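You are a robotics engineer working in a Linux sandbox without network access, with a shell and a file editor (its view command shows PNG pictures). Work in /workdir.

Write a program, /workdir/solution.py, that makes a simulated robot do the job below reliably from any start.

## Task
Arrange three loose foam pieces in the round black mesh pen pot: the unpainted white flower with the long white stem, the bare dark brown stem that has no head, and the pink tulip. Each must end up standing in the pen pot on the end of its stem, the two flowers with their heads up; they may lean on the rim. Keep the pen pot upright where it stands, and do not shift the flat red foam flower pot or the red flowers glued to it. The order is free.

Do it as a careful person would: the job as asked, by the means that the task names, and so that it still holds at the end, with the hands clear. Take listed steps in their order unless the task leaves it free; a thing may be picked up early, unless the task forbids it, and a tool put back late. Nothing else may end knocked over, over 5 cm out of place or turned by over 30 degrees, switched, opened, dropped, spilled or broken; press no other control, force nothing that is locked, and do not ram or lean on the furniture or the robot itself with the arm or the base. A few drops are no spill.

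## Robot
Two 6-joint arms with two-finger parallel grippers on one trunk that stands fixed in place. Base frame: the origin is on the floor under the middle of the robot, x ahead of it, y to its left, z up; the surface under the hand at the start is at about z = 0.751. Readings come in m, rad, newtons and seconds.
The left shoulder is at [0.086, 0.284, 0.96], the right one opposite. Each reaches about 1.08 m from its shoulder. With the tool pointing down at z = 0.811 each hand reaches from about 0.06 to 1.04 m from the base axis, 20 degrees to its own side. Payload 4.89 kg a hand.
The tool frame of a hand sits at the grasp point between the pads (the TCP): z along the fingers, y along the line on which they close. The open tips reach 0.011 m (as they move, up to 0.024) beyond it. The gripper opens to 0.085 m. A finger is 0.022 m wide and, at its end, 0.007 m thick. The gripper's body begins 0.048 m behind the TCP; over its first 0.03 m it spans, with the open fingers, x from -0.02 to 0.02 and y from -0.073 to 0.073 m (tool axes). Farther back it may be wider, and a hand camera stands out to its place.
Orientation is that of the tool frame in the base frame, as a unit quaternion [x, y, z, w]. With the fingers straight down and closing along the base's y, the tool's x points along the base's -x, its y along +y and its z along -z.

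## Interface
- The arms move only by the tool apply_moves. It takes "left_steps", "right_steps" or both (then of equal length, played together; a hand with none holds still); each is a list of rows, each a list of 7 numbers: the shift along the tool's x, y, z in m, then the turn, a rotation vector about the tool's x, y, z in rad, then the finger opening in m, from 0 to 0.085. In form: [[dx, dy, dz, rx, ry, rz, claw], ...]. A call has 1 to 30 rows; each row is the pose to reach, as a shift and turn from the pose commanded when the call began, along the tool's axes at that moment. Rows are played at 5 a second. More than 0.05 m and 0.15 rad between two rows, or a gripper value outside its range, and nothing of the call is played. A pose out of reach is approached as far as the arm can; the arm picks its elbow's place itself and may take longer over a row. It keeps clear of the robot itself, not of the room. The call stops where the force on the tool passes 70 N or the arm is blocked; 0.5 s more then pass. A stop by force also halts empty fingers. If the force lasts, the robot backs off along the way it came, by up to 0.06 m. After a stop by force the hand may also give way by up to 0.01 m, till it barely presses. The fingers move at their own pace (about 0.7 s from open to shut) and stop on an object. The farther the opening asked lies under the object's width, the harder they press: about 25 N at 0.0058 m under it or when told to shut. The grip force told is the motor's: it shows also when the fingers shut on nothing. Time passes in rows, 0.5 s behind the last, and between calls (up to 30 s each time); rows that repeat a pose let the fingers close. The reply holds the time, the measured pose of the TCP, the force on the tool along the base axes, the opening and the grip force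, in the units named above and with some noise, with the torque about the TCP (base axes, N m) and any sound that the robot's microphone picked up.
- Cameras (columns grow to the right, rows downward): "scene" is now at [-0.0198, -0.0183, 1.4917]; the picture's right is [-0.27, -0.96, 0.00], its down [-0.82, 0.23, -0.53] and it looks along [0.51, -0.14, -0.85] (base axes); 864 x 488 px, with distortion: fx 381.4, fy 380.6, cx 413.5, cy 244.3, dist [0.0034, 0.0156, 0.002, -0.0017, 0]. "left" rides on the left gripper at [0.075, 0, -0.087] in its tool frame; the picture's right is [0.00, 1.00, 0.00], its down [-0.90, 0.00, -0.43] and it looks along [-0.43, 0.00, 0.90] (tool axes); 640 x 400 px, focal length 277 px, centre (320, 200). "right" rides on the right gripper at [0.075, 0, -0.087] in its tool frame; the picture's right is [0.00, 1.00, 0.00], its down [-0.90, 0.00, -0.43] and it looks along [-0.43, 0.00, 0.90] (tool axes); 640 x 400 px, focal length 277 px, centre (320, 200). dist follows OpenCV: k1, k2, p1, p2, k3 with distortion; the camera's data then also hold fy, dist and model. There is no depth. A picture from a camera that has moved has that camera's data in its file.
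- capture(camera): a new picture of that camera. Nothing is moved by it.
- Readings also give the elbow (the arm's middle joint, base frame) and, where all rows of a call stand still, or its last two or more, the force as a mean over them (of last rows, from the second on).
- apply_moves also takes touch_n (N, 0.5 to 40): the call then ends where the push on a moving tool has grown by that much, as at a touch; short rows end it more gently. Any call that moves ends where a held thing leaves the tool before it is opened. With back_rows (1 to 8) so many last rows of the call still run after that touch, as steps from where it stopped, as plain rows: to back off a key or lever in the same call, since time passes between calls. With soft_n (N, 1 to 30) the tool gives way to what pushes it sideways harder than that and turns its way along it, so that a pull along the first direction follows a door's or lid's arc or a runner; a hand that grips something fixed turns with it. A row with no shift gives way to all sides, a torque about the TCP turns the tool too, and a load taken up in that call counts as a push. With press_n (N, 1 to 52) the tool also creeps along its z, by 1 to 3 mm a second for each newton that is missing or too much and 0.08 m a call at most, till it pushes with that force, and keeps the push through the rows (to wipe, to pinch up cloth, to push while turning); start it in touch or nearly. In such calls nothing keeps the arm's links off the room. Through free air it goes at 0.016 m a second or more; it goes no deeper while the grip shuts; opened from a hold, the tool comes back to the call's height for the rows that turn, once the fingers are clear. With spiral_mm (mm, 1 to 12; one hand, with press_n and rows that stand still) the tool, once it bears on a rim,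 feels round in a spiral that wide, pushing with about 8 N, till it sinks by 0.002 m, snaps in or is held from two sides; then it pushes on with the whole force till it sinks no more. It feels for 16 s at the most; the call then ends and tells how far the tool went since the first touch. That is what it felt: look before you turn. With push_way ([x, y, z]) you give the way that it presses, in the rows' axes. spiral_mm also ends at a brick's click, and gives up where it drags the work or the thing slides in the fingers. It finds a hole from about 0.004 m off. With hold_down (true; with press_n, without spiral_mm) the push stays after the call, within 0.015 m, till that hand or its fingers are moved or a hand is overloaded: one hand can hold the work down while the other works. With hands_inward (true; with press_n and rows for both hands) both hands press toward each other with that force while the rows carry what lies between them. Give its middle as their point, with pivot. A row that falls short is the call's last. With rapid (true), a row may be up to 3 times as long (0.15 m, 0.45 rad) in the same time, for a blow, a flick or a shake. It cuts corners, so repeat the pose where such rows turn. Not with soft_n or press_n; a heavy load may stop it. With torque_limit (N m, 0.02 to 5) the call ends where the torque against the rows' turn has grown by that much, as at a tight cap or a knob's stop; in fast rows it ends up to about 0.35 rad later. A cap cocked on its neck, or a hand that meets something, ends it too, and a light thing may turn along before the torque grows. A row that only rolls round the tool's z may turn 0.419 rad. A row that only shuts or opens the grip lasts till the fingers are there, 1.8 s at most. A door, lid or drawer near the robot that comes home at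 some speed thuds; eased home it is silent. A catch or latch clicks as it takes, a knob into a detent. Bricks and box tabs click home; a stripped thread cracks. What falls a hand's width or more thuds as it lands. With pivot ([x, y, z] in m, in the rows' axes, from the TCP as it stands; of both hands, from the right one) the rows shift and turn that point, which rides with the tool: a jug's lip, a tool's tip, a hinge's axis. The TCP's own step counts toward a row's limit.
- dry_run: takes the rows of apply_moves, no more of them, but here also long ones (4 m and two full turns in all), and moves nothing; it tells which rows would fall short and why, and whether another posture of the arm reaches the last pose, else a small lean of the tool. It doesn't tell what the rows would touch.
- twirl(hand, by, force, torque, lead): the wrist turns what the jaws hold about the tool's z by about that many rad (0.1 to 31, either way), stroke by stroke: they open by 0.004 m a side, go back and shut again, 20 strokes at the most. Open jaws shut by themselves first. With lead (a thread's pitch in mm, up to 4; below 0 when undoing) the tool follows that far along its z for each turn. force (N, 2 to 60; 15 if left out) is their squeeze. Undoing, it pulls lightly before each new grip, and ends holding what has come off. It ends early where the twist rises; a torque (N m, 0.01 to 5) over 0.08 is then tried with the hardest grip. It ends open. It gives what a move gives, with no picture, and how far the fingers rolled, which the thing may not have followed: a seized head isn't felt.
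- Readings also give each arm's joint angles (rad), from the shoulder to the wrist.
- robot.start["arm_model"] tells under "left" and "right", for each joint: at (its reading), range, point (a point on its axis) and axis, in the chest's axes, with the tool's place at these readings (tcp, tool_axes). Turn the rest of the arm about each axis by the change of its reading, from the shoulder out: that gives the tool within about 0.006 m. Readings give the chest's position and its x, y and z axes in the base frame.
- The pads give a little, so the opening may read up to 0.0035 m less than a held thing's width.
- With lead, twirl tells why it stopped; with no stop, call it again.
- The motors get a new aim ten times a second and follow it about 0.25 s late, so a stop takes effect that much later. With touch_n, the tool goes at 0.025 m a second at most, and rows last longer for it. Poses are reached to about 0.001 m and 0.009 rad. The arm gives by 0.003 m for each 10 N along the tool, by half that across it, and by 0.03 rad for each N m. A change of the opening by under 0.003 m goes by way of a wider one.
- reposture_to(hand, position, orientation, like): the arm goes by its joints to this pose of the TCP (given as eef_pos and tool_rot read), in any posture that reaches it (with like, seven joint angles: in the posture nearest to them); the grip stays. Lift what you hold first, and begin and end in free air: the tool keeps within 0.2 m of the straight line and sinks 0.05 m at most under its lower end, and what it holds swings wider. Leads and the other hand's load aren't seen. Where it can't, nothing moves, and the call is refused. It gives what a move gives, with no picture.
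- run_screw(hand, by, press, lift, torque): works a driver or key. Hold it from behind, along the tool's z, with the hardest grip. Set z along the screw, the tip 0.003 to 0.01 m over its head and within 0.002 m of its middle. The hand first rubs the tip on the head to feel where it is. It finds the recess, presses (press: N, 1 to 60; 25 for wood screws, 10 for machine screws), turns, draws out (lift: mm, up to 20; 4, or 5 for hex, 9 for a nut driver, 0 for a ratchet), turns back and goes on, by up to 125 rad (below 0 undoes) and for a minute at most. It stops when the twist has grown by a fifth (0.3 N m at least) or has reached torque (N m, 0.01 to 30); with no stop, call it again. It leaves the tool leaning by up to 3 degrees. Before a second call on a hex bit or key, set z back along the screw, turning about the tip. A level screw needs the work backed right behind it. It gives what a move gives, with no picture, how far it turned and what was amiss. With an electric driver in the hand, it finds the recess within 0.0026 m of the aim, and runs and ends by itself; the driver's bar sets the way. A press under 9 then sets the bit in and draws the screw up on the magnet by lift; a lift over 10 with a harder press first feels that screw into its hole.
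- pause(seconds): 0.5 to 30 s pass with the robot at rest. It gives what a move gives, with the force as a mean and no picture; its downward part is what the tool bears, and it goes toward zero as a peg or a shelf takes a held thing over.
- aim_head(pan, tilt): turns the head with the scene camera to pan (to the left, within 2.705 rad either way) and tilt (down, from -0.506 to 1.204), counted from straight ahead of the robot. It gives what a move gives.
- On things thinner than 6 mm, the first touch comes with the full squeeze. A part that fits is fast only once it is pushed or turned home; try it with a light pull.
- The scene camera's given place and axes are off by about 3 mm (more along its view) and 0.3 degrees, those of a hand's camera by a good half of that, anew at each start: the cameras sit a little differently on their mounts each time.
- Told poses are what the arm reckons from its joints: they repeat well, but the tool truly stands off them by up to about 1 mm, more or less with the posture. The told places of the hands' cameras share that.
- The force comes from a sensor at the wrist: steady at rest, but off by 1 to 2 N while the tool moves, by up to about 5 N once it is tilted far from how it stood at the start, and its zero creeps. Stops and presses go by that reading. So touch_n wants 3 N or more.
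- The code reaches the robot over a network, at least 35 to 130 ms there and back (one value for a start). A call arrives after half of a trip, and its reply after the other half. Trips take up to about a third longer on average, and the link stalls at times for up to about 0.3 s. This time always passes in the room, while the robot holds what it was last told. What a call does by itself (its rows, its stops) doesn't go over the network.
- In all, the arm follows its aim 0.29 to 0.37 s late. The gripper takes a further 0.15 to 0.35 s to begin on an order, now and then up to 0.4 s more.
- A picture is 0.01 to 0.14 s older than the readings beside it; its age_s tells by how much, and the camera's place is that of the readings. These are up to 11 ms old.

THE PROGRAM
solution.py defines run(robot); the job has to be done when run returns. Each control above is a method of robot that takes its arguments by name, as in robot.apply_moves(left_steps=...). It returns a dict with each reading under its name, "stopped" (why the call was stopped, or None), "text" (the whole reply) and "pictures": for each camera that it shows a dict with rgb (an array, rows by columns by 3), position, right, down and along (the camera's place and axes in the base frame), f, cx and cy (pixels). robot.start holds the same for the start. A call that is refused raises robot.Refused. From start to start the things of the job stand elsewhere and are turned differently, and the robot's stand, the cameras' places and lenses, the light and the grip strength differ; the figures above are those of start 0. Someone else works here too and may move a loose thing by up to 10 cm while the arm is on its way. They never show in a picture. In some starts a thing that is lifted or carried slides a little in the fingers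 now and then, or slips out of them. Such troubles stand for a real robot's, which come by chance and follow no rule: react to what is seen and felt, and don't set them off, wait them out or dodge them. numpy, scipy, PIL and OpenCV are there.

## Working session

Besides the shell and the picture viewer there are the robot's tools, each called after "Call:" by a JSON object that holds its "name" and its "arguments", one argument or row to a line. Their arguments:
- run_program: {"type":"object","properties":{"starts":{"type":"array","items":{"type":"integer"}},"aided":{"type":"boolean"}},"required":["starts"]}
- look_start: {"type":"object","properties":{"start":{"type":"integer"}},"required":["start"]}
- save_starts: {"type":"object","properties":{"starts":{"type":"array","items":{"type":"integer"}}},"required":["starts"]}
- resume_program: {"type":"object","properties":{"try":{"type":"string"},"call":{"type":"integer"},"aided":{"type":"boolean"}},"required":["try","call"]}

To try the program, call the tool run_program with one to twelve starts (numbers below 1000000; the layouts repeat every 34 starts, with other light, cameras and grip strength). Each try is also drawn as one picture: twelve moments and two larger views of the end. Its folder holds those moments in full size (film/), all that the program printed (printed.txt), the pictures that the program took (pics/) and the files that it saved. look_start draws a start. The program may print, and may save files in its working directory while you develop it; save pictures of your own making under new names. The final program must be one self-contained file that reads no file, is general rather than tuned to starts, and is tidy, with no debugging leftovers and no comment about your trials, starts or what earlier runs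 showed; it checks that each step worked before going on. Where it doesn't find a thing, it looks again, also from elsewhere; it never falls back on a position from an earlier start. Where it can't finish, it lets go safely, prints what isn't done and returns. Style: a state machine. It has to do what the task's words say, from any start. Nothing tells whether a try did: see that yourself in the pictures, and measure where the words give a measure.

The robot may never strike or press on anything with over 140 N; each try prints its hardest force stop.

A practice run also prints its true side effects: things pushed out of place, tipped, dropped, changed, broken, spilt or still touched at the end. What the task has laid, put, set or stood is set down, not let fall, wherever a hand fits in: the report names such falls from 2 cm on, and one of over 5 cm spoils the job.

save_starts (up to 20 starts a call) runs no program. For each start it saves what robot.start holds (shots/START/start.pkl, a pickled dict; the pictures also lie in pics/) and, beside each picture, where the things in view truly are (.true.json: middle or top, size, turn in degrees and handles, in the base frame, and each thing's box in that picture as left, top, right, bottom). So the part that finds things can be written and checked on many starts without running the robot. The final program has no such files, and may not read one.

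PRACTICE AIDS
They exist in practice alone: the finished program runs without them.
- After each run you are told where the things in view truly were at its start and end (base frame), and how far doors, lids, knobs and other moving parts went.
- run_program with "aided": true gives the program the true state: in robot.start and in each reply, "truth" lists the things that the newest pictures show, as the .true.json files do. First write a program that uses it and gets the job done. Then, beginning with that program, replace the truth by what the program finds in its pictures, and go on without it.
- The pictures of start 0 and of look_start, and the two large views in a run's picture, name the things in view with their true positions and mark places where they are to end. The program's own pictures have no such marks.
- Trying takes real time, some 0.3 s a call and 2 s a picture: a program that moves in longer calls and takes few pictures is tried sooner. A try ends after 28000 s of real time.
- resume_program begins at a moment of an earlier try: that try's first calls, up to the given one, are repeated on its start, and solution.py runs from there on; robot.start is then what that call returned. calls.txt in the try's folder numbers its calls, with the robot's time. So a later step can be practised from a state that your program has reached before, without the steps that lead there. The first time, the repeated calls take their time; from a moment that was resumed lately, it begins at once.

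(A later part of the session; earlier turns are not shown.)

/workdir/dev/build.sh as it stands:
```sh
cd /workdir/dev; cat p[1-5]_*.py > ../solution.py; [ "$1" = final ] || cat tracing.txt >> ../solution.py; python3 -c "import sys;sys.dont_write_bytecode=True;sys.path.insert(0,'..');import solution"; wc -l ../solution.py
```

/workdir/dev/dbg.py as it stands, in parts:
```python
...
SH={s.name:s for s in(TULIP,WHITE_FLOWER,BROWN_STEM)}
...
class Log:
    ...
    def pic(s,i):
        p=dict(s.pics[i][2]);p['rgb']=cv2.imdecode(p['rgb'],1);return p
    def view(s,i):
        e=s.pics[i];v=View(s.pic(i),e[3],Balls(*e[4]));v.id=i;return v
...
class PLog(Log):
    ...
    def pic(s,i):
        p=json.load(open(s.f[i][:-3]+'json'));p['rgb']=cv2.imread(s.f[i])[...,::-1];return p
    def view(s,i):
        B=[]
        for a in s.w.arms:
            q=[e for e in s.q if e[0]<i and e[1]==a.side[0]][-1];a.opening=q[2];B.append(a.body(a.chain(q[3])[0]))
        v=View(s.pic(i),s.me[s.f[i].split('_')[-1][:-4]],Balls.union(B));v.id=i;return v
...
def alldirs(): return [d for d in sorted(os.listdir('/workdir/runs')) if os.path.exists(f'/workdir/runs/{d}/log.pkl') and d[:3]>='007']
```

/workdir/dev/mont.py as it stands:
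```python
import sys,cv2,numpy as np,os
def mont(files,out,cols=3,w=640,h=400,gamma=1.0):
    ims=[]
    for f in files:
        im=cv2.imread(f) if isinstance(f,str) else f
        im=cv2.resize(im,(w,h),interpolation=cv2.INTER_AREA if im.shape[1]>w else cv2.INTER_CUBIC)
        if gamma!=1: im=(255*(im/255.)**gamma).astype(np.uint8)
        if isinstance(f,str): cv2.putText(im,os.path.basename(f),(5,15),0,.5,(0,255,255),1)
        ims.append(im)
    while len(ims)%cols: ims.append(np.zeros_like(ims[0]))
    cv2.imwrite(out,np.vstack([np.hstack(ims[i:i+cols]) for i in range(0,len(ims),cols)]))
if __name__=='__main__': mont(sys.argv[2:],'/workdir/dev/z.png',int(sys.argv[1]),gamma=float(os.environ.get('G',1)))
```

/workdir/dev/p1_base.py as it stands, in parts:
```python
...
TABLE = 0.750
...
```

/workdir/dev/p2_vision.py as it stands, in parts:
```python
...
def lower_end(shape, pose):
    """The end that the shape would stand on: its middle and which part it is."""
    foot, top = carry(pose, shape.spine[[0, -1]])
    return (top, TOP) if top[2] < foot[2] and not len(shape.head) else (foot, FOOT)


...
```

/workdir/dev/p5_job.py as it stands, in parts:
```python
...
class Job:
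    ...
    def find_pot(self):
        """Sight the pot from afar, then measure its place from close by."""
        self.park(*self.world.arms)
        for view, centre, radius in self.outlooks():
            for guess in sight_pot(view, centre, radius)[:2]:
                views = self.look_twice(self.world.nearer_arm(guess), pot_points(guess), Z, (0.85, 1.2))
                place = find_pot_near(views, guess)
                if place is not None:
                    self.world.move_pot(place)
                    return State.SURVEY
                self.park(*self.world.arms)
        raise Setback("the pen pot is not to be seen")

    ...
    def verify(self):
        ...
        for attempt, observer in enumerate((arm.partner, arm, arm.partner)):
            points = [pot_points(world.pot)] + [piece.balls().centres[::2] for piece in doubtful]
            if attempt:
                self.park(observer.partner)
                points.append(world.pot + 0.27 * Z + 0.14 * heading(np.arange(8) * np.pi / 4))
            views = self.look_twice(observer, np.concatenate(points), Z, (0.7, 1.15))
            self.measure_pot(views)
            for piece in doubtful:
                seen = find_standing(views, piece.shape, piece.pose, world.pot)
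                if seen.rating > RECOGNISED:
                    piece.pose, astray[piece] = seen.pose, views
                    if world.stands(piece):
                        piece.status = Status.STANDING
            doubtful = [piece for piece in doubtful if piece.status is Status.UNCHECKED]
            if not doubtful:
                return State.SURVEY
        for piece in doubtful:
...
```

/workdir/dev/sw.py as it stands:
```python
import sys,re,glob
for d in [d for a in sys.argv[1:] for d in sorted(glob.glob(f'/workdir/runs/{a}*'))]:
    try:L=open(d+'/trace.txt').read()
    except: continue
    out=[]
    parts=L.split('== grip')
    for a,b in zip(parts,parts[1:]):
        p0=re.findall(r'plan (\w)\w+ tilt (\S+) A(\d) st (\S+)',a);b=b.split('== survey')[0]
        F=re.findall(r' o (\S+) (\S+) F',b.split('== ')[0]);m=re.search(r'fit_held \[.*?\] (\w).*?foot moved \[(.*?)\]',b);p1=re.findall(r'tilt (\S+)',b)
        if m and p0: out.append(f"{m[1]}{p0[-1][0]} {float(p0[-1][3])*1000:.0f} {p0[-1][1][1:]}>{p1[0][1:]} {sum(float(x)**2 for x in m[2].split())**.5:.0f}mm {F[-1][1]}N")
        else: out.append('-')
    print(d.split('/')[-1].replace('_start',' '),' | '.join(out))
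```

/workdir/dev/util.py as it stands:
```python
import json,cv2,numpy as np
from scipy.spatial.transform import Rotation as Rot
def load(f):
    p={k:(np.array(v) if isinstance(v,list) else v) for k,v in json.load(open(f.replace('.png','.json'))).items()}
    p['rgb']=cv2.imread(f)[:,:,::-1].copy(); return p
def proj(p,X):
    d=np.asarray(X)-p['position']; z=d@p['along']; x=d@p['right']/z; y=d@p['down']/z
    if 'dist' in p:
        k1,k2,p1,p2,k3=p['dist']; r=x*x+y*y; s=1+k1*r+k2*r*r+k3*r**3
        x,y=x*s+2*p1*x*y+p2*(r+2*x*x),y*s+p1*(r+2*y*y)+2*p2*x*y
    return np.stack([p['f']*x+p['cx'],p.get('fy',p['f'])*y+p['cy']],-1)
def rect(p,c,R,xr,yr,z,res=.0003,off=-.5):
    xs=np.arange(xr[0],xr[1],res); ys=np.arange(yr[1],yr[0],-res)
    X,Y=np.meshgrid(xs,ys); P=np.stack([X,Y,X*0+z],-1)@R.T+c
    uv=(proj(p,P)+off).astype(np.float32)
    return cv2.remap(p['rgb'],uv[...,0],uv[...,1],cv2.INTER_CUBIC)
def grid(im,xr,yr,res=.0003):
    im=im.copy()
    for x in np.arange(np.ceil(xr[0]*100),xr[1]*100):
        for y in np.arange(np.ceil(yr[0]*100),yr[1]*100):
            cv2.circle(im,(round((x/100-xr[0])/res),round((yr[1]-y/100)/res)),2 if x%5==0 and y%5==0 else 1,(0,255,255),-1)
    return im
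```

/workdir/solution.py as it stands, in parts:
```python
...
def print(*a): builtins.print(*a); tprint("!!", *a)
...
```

Call:
{"name": "run_program", "arguments": {
  "starts": [164,165,166,168,169,155,144,157,160,138,147,151]
}}

```text
start 164: the program ran to its end; ended at 353 s after 129 calls; force stops 0; side effects: none; picture: runs/020_start164/film.png
truly, at the start (base frame, m): unpainted foam flower middle [0.418, -0.119, 0.756], turned -81.0 degrees; pen pot top [0.524, 0.108, 0.754], turned -121.0 degrees; foam stem middle [0.429, 0.485, 0.755], turned 16.0 degrees; foam tulip middle [0.698, -0.046, 0.799], turned 89.0 degrees; foam offcut middle [0.679, 0.301, 0.819], turned 96.0 degrees; foam offcut middle [0.704, 0.278, 0.81], turned 144.0 degrees; foam offcut middle [0.692, 0.367, 0.786], turned 65.0 degrees; foam offcut middle [0.678, 0.183, 0.789], turned 2.0 degrees; foam offcut middle [0.722, 0.178, 0.823], turned 94.0 degrees; foam bar middle [0.731, 0.378, 0.795], turned 29.0 degrees; foam flower middle [0.809, -0.096, 0.791], turned 90.0 degrees; foam offcut middle [0.778, 0.307, 0.828], turned 121.0 degrees; foam scrap middle [0.74, 0.357, 0.793], turned 102.0 degrees; pen pot middle [0.524, 0.108, 0.799], turned -121.0 degrees; foam flower middle [0.806, -0.017, 0.791], turned 90.0 degrees; foam offcut middle [0.731, 0.172, 0.806], turned 67.0 degrees
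truly, at the end (base frame, m): unpainted foam flower middle [0.453, 0.085, 0.895], turned 30.0 degrees; pen pot top [0.522, 0.107, 0.754], turned -121.0 degrees; foam stem middle [0.486, 0.105, 0.847], turned 177.0 degrees; foam tulip middle [0.606, 0.115, 0.894], turned 2.0 degrees
truly, parts that move: wooden box lid turns from 0 (shut) to 100 (open) degrees: -0 at the start, -0 to -0 on the way, -0 at the end
All three pieces stand in the pen pot.

start 165: the program ran to its end; ended at 366 s after 130 calls; force stops 0; side effects: none; picture: runs/020_start165/film.png
truly, at the start (base frame, m): unpainted foam flower middle [0.362, -0.111, 0.755], turned 131.0 degrees; pen pot top [0.465, 0.178, 0.754], turned -149.0 degrees; foam stem middle [0.347, 0.349, 0.755], turned 48.0 degrees; foam tulip middle [0.648, 0.004, 0.799], turned 89.0 degrees; foam flower middle [0.761, -0.123, 0.791], turned 90.0 degrees; foam flower middle [0.759, -0.045, 0.791], turned 90.0 degrees; foam flower middle [0.805, -0.163, 0.791], turned 90.0 degrees; foam flower middle [0.756, 0.033, 0.791], turned 90.0 degrees; foam bar middle [0.681, 0.428, 0.795], turned 29.0 degrees; foam offcut middle [0.642, 0.417, 0.786], turned 65.0 degrees; foam offcut middle [0.629, 0.351, 0.819], turned 96.0 degrees; foam scrap middle [0.689, 0.407, 0.793], turned 102.0 degrees; foam sheet offcut middle [0.624, 0.582, 0.766], turned 102.0 degrees; foam offcut middle [0.728, 0.357, 0.828], turned 121.0 degrees; foam offcut middle [0.654, 0.329, 0.81], turned 144.0 degrees; wooden box lid middle [0.65, -0.426, 0.819], turned to -0.0 degrees (shut 0.0, open 100.0)
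truly, at the end (base frame, m): unpainted foam flower middle [0.394, 0.203, 0.889], turned -18.0 degrees; pen pot top [0.464, 0.177, 0.754], turned -149.0 degrees; foam stem middle [0.433, 0.195, 0.847], turned 152.0 degrees; foam tulip middle [0.397, 0.226, 0.896], turned 161.0 degrees
truly, parts that move: wooden box lid turns from 0 (shut) to 100 (open) degrees: -0 at the start, -0 to -0 on the way, -0 at the end
All three pieces stand in the pen pot.

start 166: the program ran to its end; ended at 347 s after 122 calls; force stops 0; side effects: none; picture: runs/020_start166/film.png
truly, at the start (base frame, m): unpainted foam flower middle [0.38, -0.119, 0.756], turned 65.0 degrees; pen pot top [0.444, 0.122, 0.754], turned -16.0 degrees; foam stem middle [0.383, 0.538, 0.755], turned 131.0 degrees; foam tulip middle [0.648, -0.046, 0.799], turned 89.0 degrees; foam flower middle [0.756, -0.017, 0.791], turned 90.0 degrees; foam flower middle [0.759, -0.096, 0.791], turned 90.0 degrees; foam offcut middle [0.629, 0.301, 0.819], turned 96.0 degrees; foam flower middle [0.785, 0.034, 0.791], turned 90.0 degrees; foam offcut middle [0.642, 0.367, 0.786], turned 65.0 degrees; foam offcut middle [0.654, 0.278, 0.81], turned 144.0 degrees; foam bar middle [0.681, 0.378, 0.795], turned 29.0 degrees; foam flower middle [0.761, -0.174, 0.791], turned 90.0 degrees; foam offcut middle [0.672, 0.178, 0.823], turned 94.0 degrees; foam scrap middle [0.69, 0.357, 0.793], turned 102.0 degrees; foam offcut middle [0.681, 0.172, 0.806], turned 67.0 degrees; foam offcut middle [0.728, 0.307, 0.828], turned 121.0 degrees
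truly, at the end (base frame, m): unpainted foam flower middle [0.374, 0.105, 0.895], turned 15.0 degrees; pen pot top [0.444, 0.122, 0.754], turned -16.0 degrees; foam stem middle [0.48, 0.127, 0.847], turned 178.0 degrees; foam tulip middle [0.529, 0.114, 0.891], turned -1.0 degrees
truly, parts that move: lighter child lock slides from 0 (shut) to 6 (open) mm: -0 at the start, -0 to -0 on the way, -0 at the end; lighter trigger slides from 0 (shut) to 9 (open) mm: -0 at the start, -0 to -0 on the way, -0 at the end
All three pieces stand in the pen pot.

start 168: the program ran to its end; ended at 342 s after 121 calls; force stops 0; side effects: none; picture: runs/020_start168/film.png
truly, at the start (base frame, m): unpainted foam flower middle [0.47, -0.291, 0.755], turned 147.0 degrees; pen pot top [0.34, 0.118, 0.754], turned -102.0 degrees; foam stem middle [0.452, 0.435, 0.755], turned 74.0 degrees; foam tulip middle [0.698, -0.046, 0.799], turned 89.0 degrees; foam offcut middle [0.679, 0.301, 0.819], turned 96.0 degrees; foam offcut middle [0.692, 0.367, 0.786], turned 65.0 degrees; foam bar middle [0.731, 0.378, 0.795], turned 29.0 degrees; foam offcut middle [0.704, 0.278, 0.81], turned 144.0 degrees; foam offcut middle [0.778, 0.307, 0.828], turned 121.0 degrees; foam scrap middle [0.74, 0.357, 0.793], turned 102.0 degrees; foam flower middle [0.809, -0.096, 0.791], turned 90.0 degrees; foam offcut middle [0.78, 0.288, 0.806], turned 101.0 degrees; foam flower middle [0.811, -0.174, 0.791], turned 90.0 degrees; foam offcut middle [0.792, 0.298, 0.79], turned 55.0 degrees; foam offcut middle [0.722, 0.178, 0.823], turned 94.0 degrees; foam flower middle [0.806, -0.017, 0.791], turned 90.0 degrees
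truly, at the end (base frame, m): unpainted foam flower middle [0.272, 0.125, 0.896], turned 15.0 degrees; pen pot top [0.34, 0.118, 0.754], turned -102.0 degrees; foam stem middle [0.376, 0.126, 0.847], turned -178.0 degrees; foam tulip middle [0.427, 0.116, 0.891], turned 3.0 degrees
truly, parts that move: wooden box lid turns from 0 (shut) to 100 (open) degrees: -0 at the start, -0 to -0 on the way, -0 at the end
All three pieces stand in the pen pot.

start 169: the program ran to its end; ended at 356 s after 125 calls; force stops 0; side effects: none; picture: runs/020_start169/film.png
truly, at the start (base frame, m): unpainted foam flower middle [0.485, -0.39, 0.755], turned -132.0 degrees; pen pot top [0.446, -0.044, 0.754], turned 126.0 degrees; foam stem middle [0.386, 0.232, 0.755], turned 82.0 degrees; foam tulip middle [0.748, -0.096, 0.799], turned 89.0 degrees; foam offcut middle [0.729, 0.251, 0.819], turned 96.0 degrees; foam offcut middle [0.772, 0.129, 0.823], turned 94.0 degrees; foam offcut middle [0.728, 0.133, 0.789], turned 3.0 degrees; pen pot middle [0.446, -0.044, 0.799], turned 126.0 degrees; foam offcut middle [0.754, 0.229, 0.81], turned 144.0 degrees; foam offcut middle [0.781, 0.122, 0.806], turned 67.0 degrees; wooden box lid middle [0.75, -0.526, 0.819], turned to -0.0 degrees (shut 0.0, open 100.0); foam offcut middle [0.828, 0.257, 0.828], turned 121.0 degrees; wooden box middle [0.75, -0.526, 0.781], turned 85.0 degrees; foam offcut middle [0.742, 0.317, 0.786], turned 65.0 degrees; foam flower middle [0.861, -0.223, 0.791], turned 90.0 degrees; foam offcut middle [0.83, 0.238, 0.806], turned 101.0 degrees
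truly, at the end (base frame, m): unpainted foam flower middle [0.38, -0.012, 0.89], turned -17.0 degrees; pen pot top [0.446, -0.044, 0.754], turned 126.0 degrees; foam stem middle [0.412, -0.032, 0.846], turned 163.0 degrees; foam tulip middle [0.522, -0.078, 0.894], turned -17.0 degrees
truly, parts that move: wooden box lid turns from 0 (shut) to 100 (open) degrees: -0 at the start, -0 to -0 on the way, -0 at the end
All three pieces stand in the pen pot.

start 155: the program ran to its end; ended at 479 s after 165 calls; force stops 0; side effects: none; picture: runs/020_start155/film.png
truly, at the start (base frame, m): unpainted foam flower middle [0.284, -0.207, 0.755], turned 173.0 degrees; pen pot top [0.431, 0.145, 0.754], turned -157.0 degrees; foam stem middle [0.303, 0.311, 0.755], turned -93.0 degrees; foam tulip middle [0.648, 0.004, 0.799], turned 89.0 degrees; foam flower middle [0.761, -0.124, 0.791], turned 90.0 degrees; foam flower middle [0.759, -0.046, 0.791], turned 90.0 degrees; foam offcut middle [0.629, 0.351, 0.819], turned 96.0 degrees; foam flower middle [0.804, -0.163, 0.791], turned 90.0 degrees; foam offcut middle [0.654, 0.328, 0.81], turned 144.0 degrees; foam offcut middle [0.728, 0.357, 0.828], turned 121.0 degrees; foam flower middle [0.756, 0.033, 0.791], turned 90.0 degrees; foam offcut middle [0.672, 0.228, 0.823], turned 94.0 degrees; foam offcut middle [0.73, 0.338, 0.806], turned 101.0 degrees; foam offcut middle [0.681, 0.222, 0.806], turned 67.0 degrees; foam offcut middle [0.628, 0.233, 0.789], turned 2.0 degrees; foam scrap middle [0.69, 0.407, 0.793], turned 102.0 degrees
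truly, at the end (base frame, m): unpainted foam flower middle [0.378, 0.102, 0.903], turned 16.0 degrees; pen pot top [0.428, 0.14, 0.754], turned -160.0 degrees; foam stem middle [0.455, 0.165, 0.847], turned -150.0 degrees; foam tulip middle [0.503, 0.141, 0.903], turned -44.0 degrees
truly, parts that move: wooden box lid turns from 0 (shut) to 100 (open) degrees: -0 at the start, -0 to -0 on the way, -0 at the end
APPROACH (brown stem): it has been moved
AIM (brown stem): it has swivelled in the fingers
All three pieces stand in the pen pot.

start 144: the program ran to its end; ended at 355 s after 131 calls; force stops 0; side effects: none; picture: runs/020_start144/film.png
truly, at the start (base frame, m): unpainted foam flower middle [0.342, -0.272, 0.755], turned 136.0 degrees; foam stem middle [0.399, 0.549, 0.755], turned 53.0 degrees; foam tulip middle [0.648, 0.004, 0.799], turned 89.0 degrees; foam offcut middle [0.629, 0.351, 0.819], turned 96.0 degrees; foam offcut middle [0.654, 0.328, 0.81], turned 144.0 degrees; foam offcut middle [0.672, 0.228, 0.823], turned 94.0 degrees; foam offcut middle [0.628, 0.233, 0.789], turned 2.0 degrees; foam offcut middle [0.728, 0.357, 0.828], turned 121.0 degrees; foam offcut middle [0.642, 0.417, 0.786], turned 65.0 degrees; foam offcut middle [0.681, 0.222, 0.806], turned 67.0 degrees; foam bar middle [0.681, 0.428, 0.795], turned 29.0 degrees; foam scrap middle [0.69, 0.407, 0.793], turned 102.0 degrees; foam offcut middle [0.73, 0.338, 0.806], turned 101.0 degrees; foam flower middle [0.761, -0.124, 0.791], turned 90.0 degrees; foam offcut middle [0.742, 0.348, 0.79], turned 55.0 degrees; foam flower middle [0.759, -0.046, 0.791], turned 90.0 degrees
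truly, at the end (base frame, m): unpainted foam flower middle [0.272, 0.008, 0.903], turned 36.0 degrees; foam stem middle [0.35, 0.062, 0.849], turned 23.0 degrees; foam tulip middle [0.226, 0.057, 0.891], turned -170.0 degrees
truly, parts that move: wooden box lid turns from 0 (shut) to 100 (open) degrees: -0 at the start, -0 to -0 on the way, -0 at the end
APPROACH (brown stem): it has been moved
All three pieces stand in the pen pot.

start 157: the program ran to its end; ended at 337 s after 125 calls; force stops 0; side effects: none; picture: runs/020_start157/film.png
truly, at the start (base frame, m): unpainted foam flower middle [0.372, -0.391, 0.755], turned -153.0 degrees; pen pot top [0.465, -0.147, 0.754], turned -90.0 degrees; foam stem middle [0.377, 0.137, 0.755], turned 0.0 degrees; foam tulip middle [0.698, -0.096, 0.799], turned 89.0 degrees; foam offcut middle [0.722, 0.129, 0.823], turned 94.0 degrees; foam offcut middle [0.731, 0.122, 0.806], turned 67.0 degrees; foam offcut middle [0.679, 0.251, 0.819], turned 96.0 degrees; foam offcut middle [0.678, 0.133, 0.789], turned 3.0 degrees; foam offcut middle [0.704, 0.229, 0.81], turned 144.0 degrees; wooden box lid middle [0.7, -0.526, 0.819], turned to -0.0 degrees (shut 0.0, open 100.0); foam offcut middle [0.778, 0.257, 0.828], turned 121.0 degrees; foam offcut middle [0.78, 0.238, 0.806], turned 101.0 degrees; wooden box middle [0.7, -0.526, 0.781], turned 85.0 degrees; foam leaf middle [0.797, 0.067, 0.785], turned 126.0 degrees; foam leaf middle [0.806, 0.16, 0.786], turned 177.0 degrees; foam flower middle [0.835, -0.016, 0.791], turned 90.0 degrees
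truly, at the end (base frame, m): unpainted foam flower middle [0.405, -0.128, 0.898], turned 49.0 degrees; foam stem middle [0.431, -0.134, 0.846], turned 162.0 degrees; foam tulip middle [0.535, -0.191, 0.895], turned -23.0 degrees
truly, parts that move: wooden box lid turns from 0 (shut) to 100 (open) degrees: -0 at the start, -0 to -0 on the way, -0 at the end
All three pieces stand in the pen pot.

start 160: the program ran to its end; ended at 350 s after 125 calls; force stops 0; side effects: none; picture: runs/020_start160/film.png
truly, at the start (base frame, m): unpainted foam flower middle [0.498, -0.279, 0.755], turned -178.0 degrees; pen pot top [0.575, 0.149, 0.754], turned -45.0 degrees; foam stem middle [0.597, 0.358, 0.755], turned -99.0 degrees; foam tulip middle [0.848, 0.004, 0.799], turned 89.0 degrees; pen pot middle [0.575, 0.149, 0.799], turned -45.0 degrees; foam offcut middle [0.829, 0.351, 0.819], turned 96.0 degrees; foam flower middle [0.961, -0.123, 0.791], turned 90.0 degrees; foam offcut middle [0.828, 0.233, 0.789], turned 3.0 degrees; foam flower middle [0.959, -0.045, 0.791], turned 90.0 degrees; foam offcut middle [0.854, 0.329, 0.81], turned 144.0 degrees; foam offcut middle [0.872, 0.229, 0.823], turned 94.0 degrees; wooden box lid middle [0.85, -0.426, 0.819], turned to -0.0 degrees (shut 0.0, open 100.0); foam offcut middle [0.842, 0.417, 0.786], turned 65.0 degrees; foam offcut middle [0.881, 0.222, 0.806], turned 67.0 degrees; foam flower middle [1.005, -0.163, 0.791], turned 90.0 degrees; foam flower middle [0.956, 0.033, 0.791], turned 90.0 degrees
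truly, at the end (base frame, m): unpainted foam flower middle [0.515, 0.111, 0.898], turned 54.0 degrees; pen pot top [0.575, 0.149, 0.754], turned -45.0 degrees; foam stem middle [0.538, 0.153, 0.847], turned -175.0 degrees; foam tulip middle [0.66, 0.141, 0.891], turned 0.0 degrees
truly, parts that move: wooden box lid turns from 0 (shut) to 100 (open) degrees: -0 at the start, -0 to -0 on the way, -0 at the end
All three pieces stand in the pen pot.

start 138: the program ran to its end; ended at 390 s after 131 calls; force stops 0; side effects: none; picture: runs/020_start138/film.png
truly, at the start (base frame, m): unpainted foam flower middle [0.466, -0.215, 0.756], turned -143.0 degrees; pen pot top [0.497, 0.22, 0.754], turned 166.0 degrees; foam stem middle [0.391, 0.153, 0.755], turned -91.0 degrees; foam tulip middle [0.698, 0.004, 0.799], turned 89.0 degrees; foam offcut middle [0.679, 0.351, 0.819], turned 96.0 degrees; foam offcut middle [0.704, 0.328, 0.81], turned 144.0 degrees; foam offcut middle [0.778, 0.357, 0.828], turned 121.0 degrees; foam offcut middle [0.722, 0.228, 0.823], turned 94.0 degrees; foam offcut middle [0.692, 0.417, 0.786], turned 65.0 degrees; foam bar middle [0.731, 0.428, 0.795], turned 29.0 degrees; foam scrap middle [0.74, 0.407, 0.793], turned 102.0 degrees; foam offcut middle [0.78, 0.338, 0.806], turned 101.0 degrees; foam offcut middle [0.678, 0.233, 0.789], turned 2.0 degrees; foam offcut middle [0.731, 0.222, 0.806], turned 67.0 degrees; foam offcut middle [0.792, 0.348, 0.79], turned 55.0 degrees; foam leaf middle [0.806, 0.26, 0.786], turned 177.0 degrees
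truly, at the end (base frame, m): unpainted foam flower middle [0.424, 0.235, 0.889], turned -9.0 degrees; pen pot top [0.497, 0.22, 0.754], turned 166.0 degrees; foam stem middle [0.533, 0.213, 0.847], turned -10.0 degrees; foam tulip middle [0.576, 0.194, 0.895], turned -6.0 degrees
truly, parts that move: wooden box lid turns from 0 (shut) to 100 (open) degrees: -0 at the start, -0 to -0 on the way, -0 at the end
All three pieces stand in the pen pot.

start 147: the program ran to its end; ended at 359 s after 126 calls; force stops 0; side effects: none; picture: runs/020_start147/film.png
truly, at the start (base frame, m): unpainted foam flower middle [0.4, -0.304, 0.755], turned 128.0 degrees; pen pot top [0.369, -0.084, 0.754], turned 151.0 degrees; foam stem middle [0.415, 0.242, 0.755], turned -43.0 degrees; foam tulip middle [0.698, -0.096, 0.799], turned 89.0 degrees; foam offcut middle [0.679, 0.251, 0.819], turned 96.0 degrees; foam offcut middle [0.722, 0.129, 0.823], turned 94.0 degrees; foam offcut middle [0.678, 0.133, 0.789], turned 3.0 degrees; foam offcut middle [0.704, 0.229, 0.81], turned 144.0 degrees; foam offcut middle [0.731, 0.122, 0.806], turned 67.0 degrees; wooden box lid middle [0.7, -0.526, 0.819], turned to -0.0 degrees (shut 0.0, open 100.0); foam offcut middle [0.778, 0.257, 0.828], turned 121.0 degrees; foam offcut middle [0.692, 0.317, 0.786], turned 65.0 degrees; foam offcut middle [0.78, 0.238, 0.806], turned 101.0 degrees; foam scrap middle [0.739, 0.307, 0.793], turned 102.0 degrees; foam bar middle [0.731, 0.328, 0.795], turned 29.0 degrees; wooden box middle [0.7, -0.526, 0.781], turned 85.0 degrees
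truly, at the end (base frame, m): unpainted foam flower middle [0.309, -0.108, 0.897], turned 84.0 degrees; pen pot top [0.369, -0.084, 0.754], turned 151.0 degrees; foam stem middle [0.336, -0.1, 0.847], turned -163.0 degrees; foam tulip middle [0.451, -0.058, 0.891], turned 16.0 degrees
truly, parts that move: wooden box lid turns from 0 (shut) to 100 (open) degrees: -0 at the start, -0 to -0 on the way, -0 at the end
All three pieces stand in the pen pot.

start 151: the program ran to its end; ended at 448 s after 155 calls; force stops 0; side effects: none; picture: runs/020_start151/film.png
truly, at the start (base frame, m): unpainted foam flower middle [0.538, -0.266, 0.756], turned -6.0 degrees; foam stem middle [0.359, 0.263, 0.755], turned 69.0 degrees; foam tulip middle [0.698, 0.004, 0.799], turned 89.0 degrees; foam offcut middle [0.679, 0.351, 0.819], turned 96.0 degrees; foam offcut middle [0.722, 0.228, 0.823], turned 94.0 degrees; foam flower middle [0.811, -0.124, 0.791], turned 90.0 degrees; foam offcut middle [0.678, 0.233, 0.789], turned 2.0 degrees; foam offcut middle [0.704, 0.328, 0.81], turned 144.0 degrees; foam offcut middle [0.731, 0.222, 0.806], turned 67.0 degrees; foam flower middle [0.854, -0.163, 0.791], turned 90.0 degrees; foam flower middle [0.809, -0.046, 0.791], turned 90.0 degrees; wooden box lid middle [0.7, -0.426, 0.819], turned to -0.0 degrees (shut 0.0, open 100.0); foam offcut middle [0.778, 0.357, 0.828], turned 121.0 degrees; foam offcut middle [0.692, 0.417, 0.786], turned 65.0 degrees; foam offcut middle [0.78, 0.338, 0.806], turned 101.0 degrees; pen pot middle [0.403, 0.085, 0.799], turned -80.0 degrees
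truly, at the end (base frame, m): unpainted foam flower middle [0.334, 0.058, 0.899], turned 27.0 degrees; pen pot top [0.4, 0.082, 0.754], turned -81.0 degrees; foam stem middle [0.437, 0.077, 0.847], turned -178.0 degrees; foam tulip middle [0.316, 0.099, 0.891], turned 174.0 degrees
truly, parts that move: wooden box lid turns from 0 (shut) to 100 (open) degrees: -0 at the start, -0 to -0 on the way, -0 at the end
CARRY (brown stem): it slipped out of the fingers
LOWER (brown stem): it has slid in the fingers
All three pieces stand in the pen pot.
```

```bash
cd /workdir/dev && export OMP_NUM_THREADS=1 OPENBLAS_NUM_THREADS=1 && cat > end.py <<'E'
from dbg import *
ims=[]
for d in [d for d in alldirs() if d.startswith(sys.argv[1])]:
    L=Log(d);last={e[2]:e for e in L.ev if e[0]=='find_standing'}
    P=[(e[1][-1],e[5]) for e in L.ev if e[0]=='find_pot_near' and e[5] is not None and not L.pics[e[1][0]][2].get('dist')]
    mv=[f'{b[0]}:{norm(b[1]-a[1])*1000:.0f}' for a,b in zip(P,P[1:]) if norm(b[1]-a[1])>.003]
    print(d[9:],' '.join(f'{n[0]} foot z {(lower_end(SH[n],e[5])[0][2]-TABLE)*1000:.0f}' for n,e in last.items()),'pot steps',mv)
    if last:
        i=max(e[1][-1] for e in last.values());v=L.view(i);im=(255*(L.pic(i)['rgb'][...,::-1]/255)**.7).astype(np.uint8);im=cv2.resize(im,(400,250),interpolation=cv2.INTER_AREA);cv2.putText(im,d[9:],(5,15),0,.5,(0,255,255),1);ims.append(im)
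mont(ims,'z.png',4,400,250)
E
python3 end.py 020; python3 sw.py 020
```

```text
020 138 br 60 .45>.45 7mm 19.0N | pr -18 .60>.62 5mm 17.8N | wr 30 .60>.59 6mm 16.1N
020 144 bl 60 .60>.60 2mm 14.1N | pl -18 .45>.44 4mm 19.1N | wr -5 .10>.09 5mm 13.9N
020 147 bl 60 .60>.59 3mm 9.6N | pr -18 .60>.59 7mm 9.5N | wr 30 .10>.09 9mm 9.4N
020 151 - | br -60 .45>.49 10mm 16.9N | pl -18 .25>.13 21mm 16.1N | wr 30 .45>.38 15mm 14.1N
020 155 bl -60 .75>.37 102mm 13.7N | pr -18 .60>.51 14mm 13.8N | - | wr 30 .60>.61 5mm 14.7N
020 157 bl 60 .60>.66 10mm 10.3N | pr -18 .60>.54 9mm 10.9N | wr 30 .60>.58 11mm 10.4N
020 160 bl 60 .45>.45 8mm 15.7N | pr -18 .60>.59 3mm 14.2N | wr 30 .60>.60 7mm 15.8N
020 164 bl 60 .60>.64 7mm 15.2N | pr -18 .60>.61 4mm 16.6N | wr 30 .60>.60 10mm 16.0N
020 165 bl 60 .25>.31 12mm 14.8N | pl -18 .40>.40 3mm 13.6N | wr 30 .45>.46 8mm 14.4N
020 166 bl -60 .60>.60 3mm 13.8N | pr -18 .60>.54 11mm 14.4N | wr 30 .60>.78 37mm 12.7N
020 168 bl -60 .60>.58 2mm 14.3N | pr -18 .60>.52 12mm 16.2N | wr 30 .45>.44 9mm 15.6N
020 169 bl 60 .60>.62 7mm 13.2N | pr -18 .60>.59 3mm 13.3N | wr 30 .60>.53 12mm 12.1NTraceback (most recent call last):
  File "/workdir/dev/end.py", line 5, in <module>
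    P=[(e[1][-1],e[5]) for e in L.ev if e[0]=='find_pot_near' and e[5] is not None and not L.pics[e[1][0]][2].get('dist')]
                                                                                           ~~~~~~~~~~~~~~~~~~~~~~^^^^^^^^
ValueError: The truth value of an array with more than one element is ambiguous. Use a.any() or a.all()
```

View /workdir/dev/z.png

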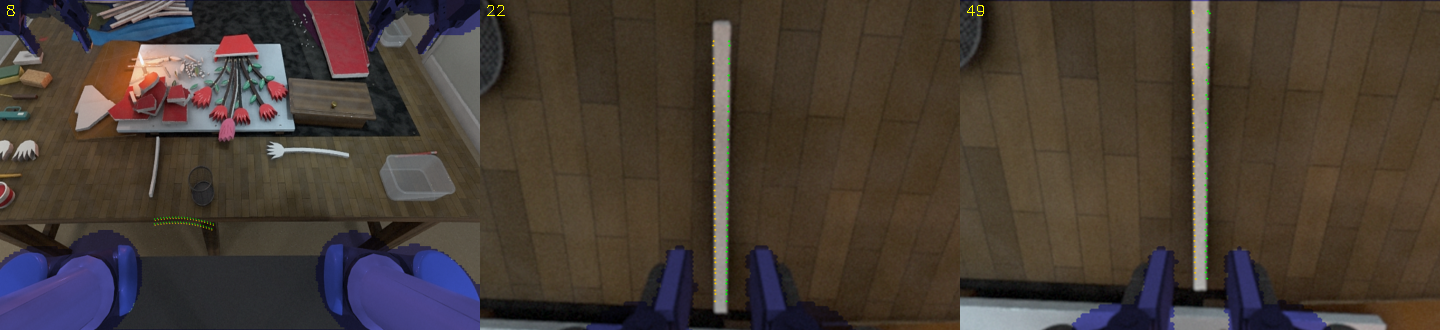

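```bash
cd /workdir/dev && export OMP_NUM_THREADS=1 OPENBLAS_NUM_THREADS=1 && sed -i "s/not L.pics\[e\[1\]\[0\]\]\[2\].get('dist')/L.pics[e[1][0]][2]['cx']<350/" end.py && python3 end.py 020
```

```text
138 b foot z 9 p foot z 10 w foot z 9 pot steps ['76:3']
144 b foot z 13 p foot z 9 w foot z 7 pot steps ['81:3']
147 b foot z -2 p foot z 7 w foot z 7 pot steps ['67:3', '81:4']
151 b foot z 8 p foot z 8 w foot z 7 pot steps ['152:4']
155 b foot z 9 p foot z 7 w foot z 6 pot steps ['89:3', '103:4', '147:4', '162:3']
157 b foot z 9 p foot z 1 w foot z 4 pot steps ['69:5', '121:5']
160 b foot z 7 p foot z 9 w foot z 8 pot steps []
164 b foot z 9 p foot z 9 w foot z 8 pot steps []
165 b foot z 10 p foot z 10 w foot z 9 pot steps ['108:3']
166 b foot z 12 p foot z 9 w foot z 9 pot steps []
168 b foot z 10 p foot z 9 w foot z 9 pot steps ['80:5']
169 b foot z 10 p foot z 9 w foot z 9 pot steps ['70:4']
```

View /workdir/dev/z.png

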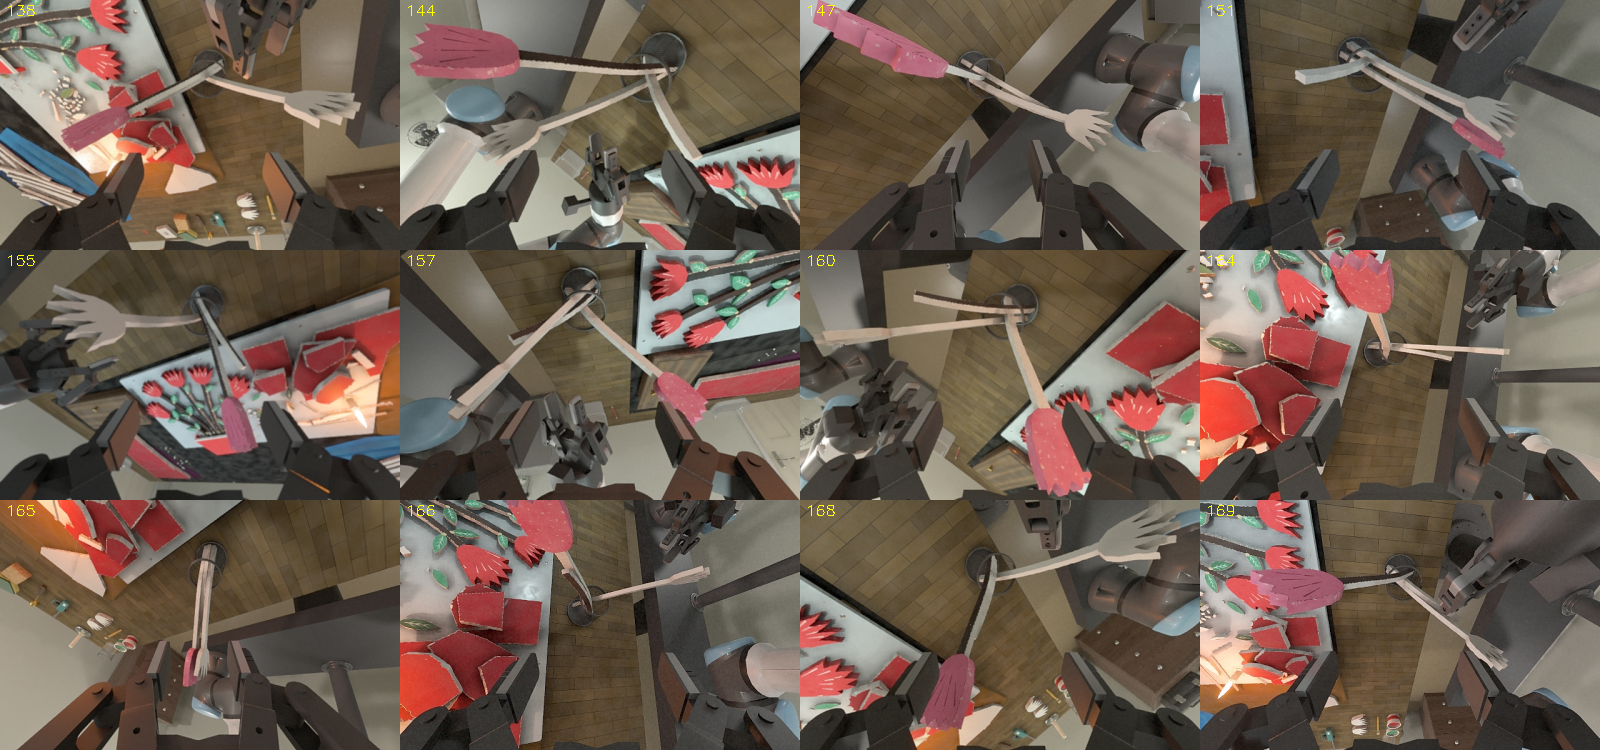

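```bash
cd /workdir/dev && bash build.sh final && awk 'length>104{print FNR": "length": "$0}' ../solution.py; python3 - <<'E'
import ast,re,collections
s=open('/workdir/solution.py').read();t=ast.parse(s)
c=collections.Counter(re.findall(r'[A-Za-z_]\w*',s))
names=set()
for n in ast.walk(t):
    if isinstance(n,(ast.FunctionDef,ast.ClassDef)):names.add(n.name)
    if isinstance(n,ast.Name) and isinstance(n.ctx,ast.Store):names.add(n.id)
    if isinstance(n,ast.alias):names.add(n.asname or n.name)
print('used once',[n for n in names if c[n]<2])
for f in ast.walk(t):
    if isinstance(f,ast.FunctionDef):
        st={n.id for n in ast.walk(f) if isinstance(n,ast.Name) and isinstance(n.ctx,ast.Store)}|{a.arg for a in f.args.args}
        ld={n.id for n in ast.walk(f) if isinstance(n,ast.Name) and isinstance(n.ctx,ast.Load)}
        u=st-ld-{'_','self'}
        if u:print(f.name,u)
E
grep -nE 'trial|debug|open\(|truth|start [0-9]' ../solution.py
```

```text
1618 ../solution.py
219: 105:         edges, reaches, cues, bands, weights, parts = (np.concatenate(column) for column in zip(*groups))
221: 107:         return [column[weights > 0] for column in (edges - reaches, edges + reaches, cues, weights, parts)]
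289: 108:     return ((along > grazing[..., None, :]) & (along < norm(sights, axis=-1, keepdims=True) - 0.03)).any(-1)
362: 108:         here, there, within = (cv2.remap(self.colours, *self.pixels(carry(poses, points)), cv2.INTER_LINEAR)
459: 105:     inner, outer, cues, weights, parts = shape.probes(carry(inv(pose), view.eye[None])[0], view.focal[0])
470: 106:     foot, top, *stretches = (mean_shown(found[parts == n], weights[parts == n]) for n in range(STALK + 8))
473: 106:     return np.maximum([foot, top, mean_shown(found[parts >= STALK], weights[parts >= STALK]), weakest], 0)
520: 109:     pairs, weights = (inner[shown], outer[shown], cues[shown], upright(near)), weights[shown] / weights.sum()
521: 105:     return lambda poses: np.maximum(np.nan_to_num(view.contrast(poses, *pairs), nan=0.3), -0.2) @ weights
564: 106:             yield flip, TABLE - shape.balls.at(flip).lowest(), ((0.005, 0, 0.004), (0, 0.03, 0.02)), False
595: 109:         pose = guess @ pose_of(rotation(swivel * np.cross(Z, shape.tangent(station))), pivot) @ shift(-pivot)
597: 107:                          (0.05, 0.06 * slack, 0.015 + 0.05 * abs(swivel)), pivot, tries=1 if swivel else 3)
618: 108:         astray = np.hypot(np.maximum(norm(feet[:, :2], axis=1) - POT_INSIDE + 0.005, 0), feet[:, 2] - 0.009)
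626: 106:         sink = rotation(unit(np.cross(Z, along)) * wild * RANDOM.uniform() * (0.65 - np.arccos(along[2])))
997: 105:         inside = norm(np.array([foot, at_rim])[:, :2] - self.pot[:2], axis=1).max() < POT_OUTSIDE + 0.006
1034: 105:         """What the piece must leave room for in the pot: the others, the loose ones also when lifted."""
1102: 108:         shown = (np.abs(sights[..., :2]) < sights[..., 2:] * (1.05, 0.65)).all(-1) & (sights[..., 2] > 0.16)
1275: 108:             self.mount_errors[arm.side] = find_mount_error(self.robot.start["pictures"][arm.side], arm.tool)
1470: 105:         undone = [piece.shape.name for piece in self.world.pieces if piece.status is not Status.STANDING]
1510: 112:             seen = find_lying([view], piece.shape, *area, any_face, self.world.rivals(piece), piece.false_leads)
1523: 106:         seen = find_lying(views, piece.shape, place, 0.14, piece.may_be_upset(), self.world.rivals(piece))
1587: 107:         leaning = pose_of(rotation(0.5 * Y), (-0.028, 0, POT_FLOOR + 0.004 - TABLE)) @ piece.shape.stance()
used once ['prepare', 'search', 'recover', 'release', 'approach', 'inspect', 'aim', 'finish', 'verify']
```

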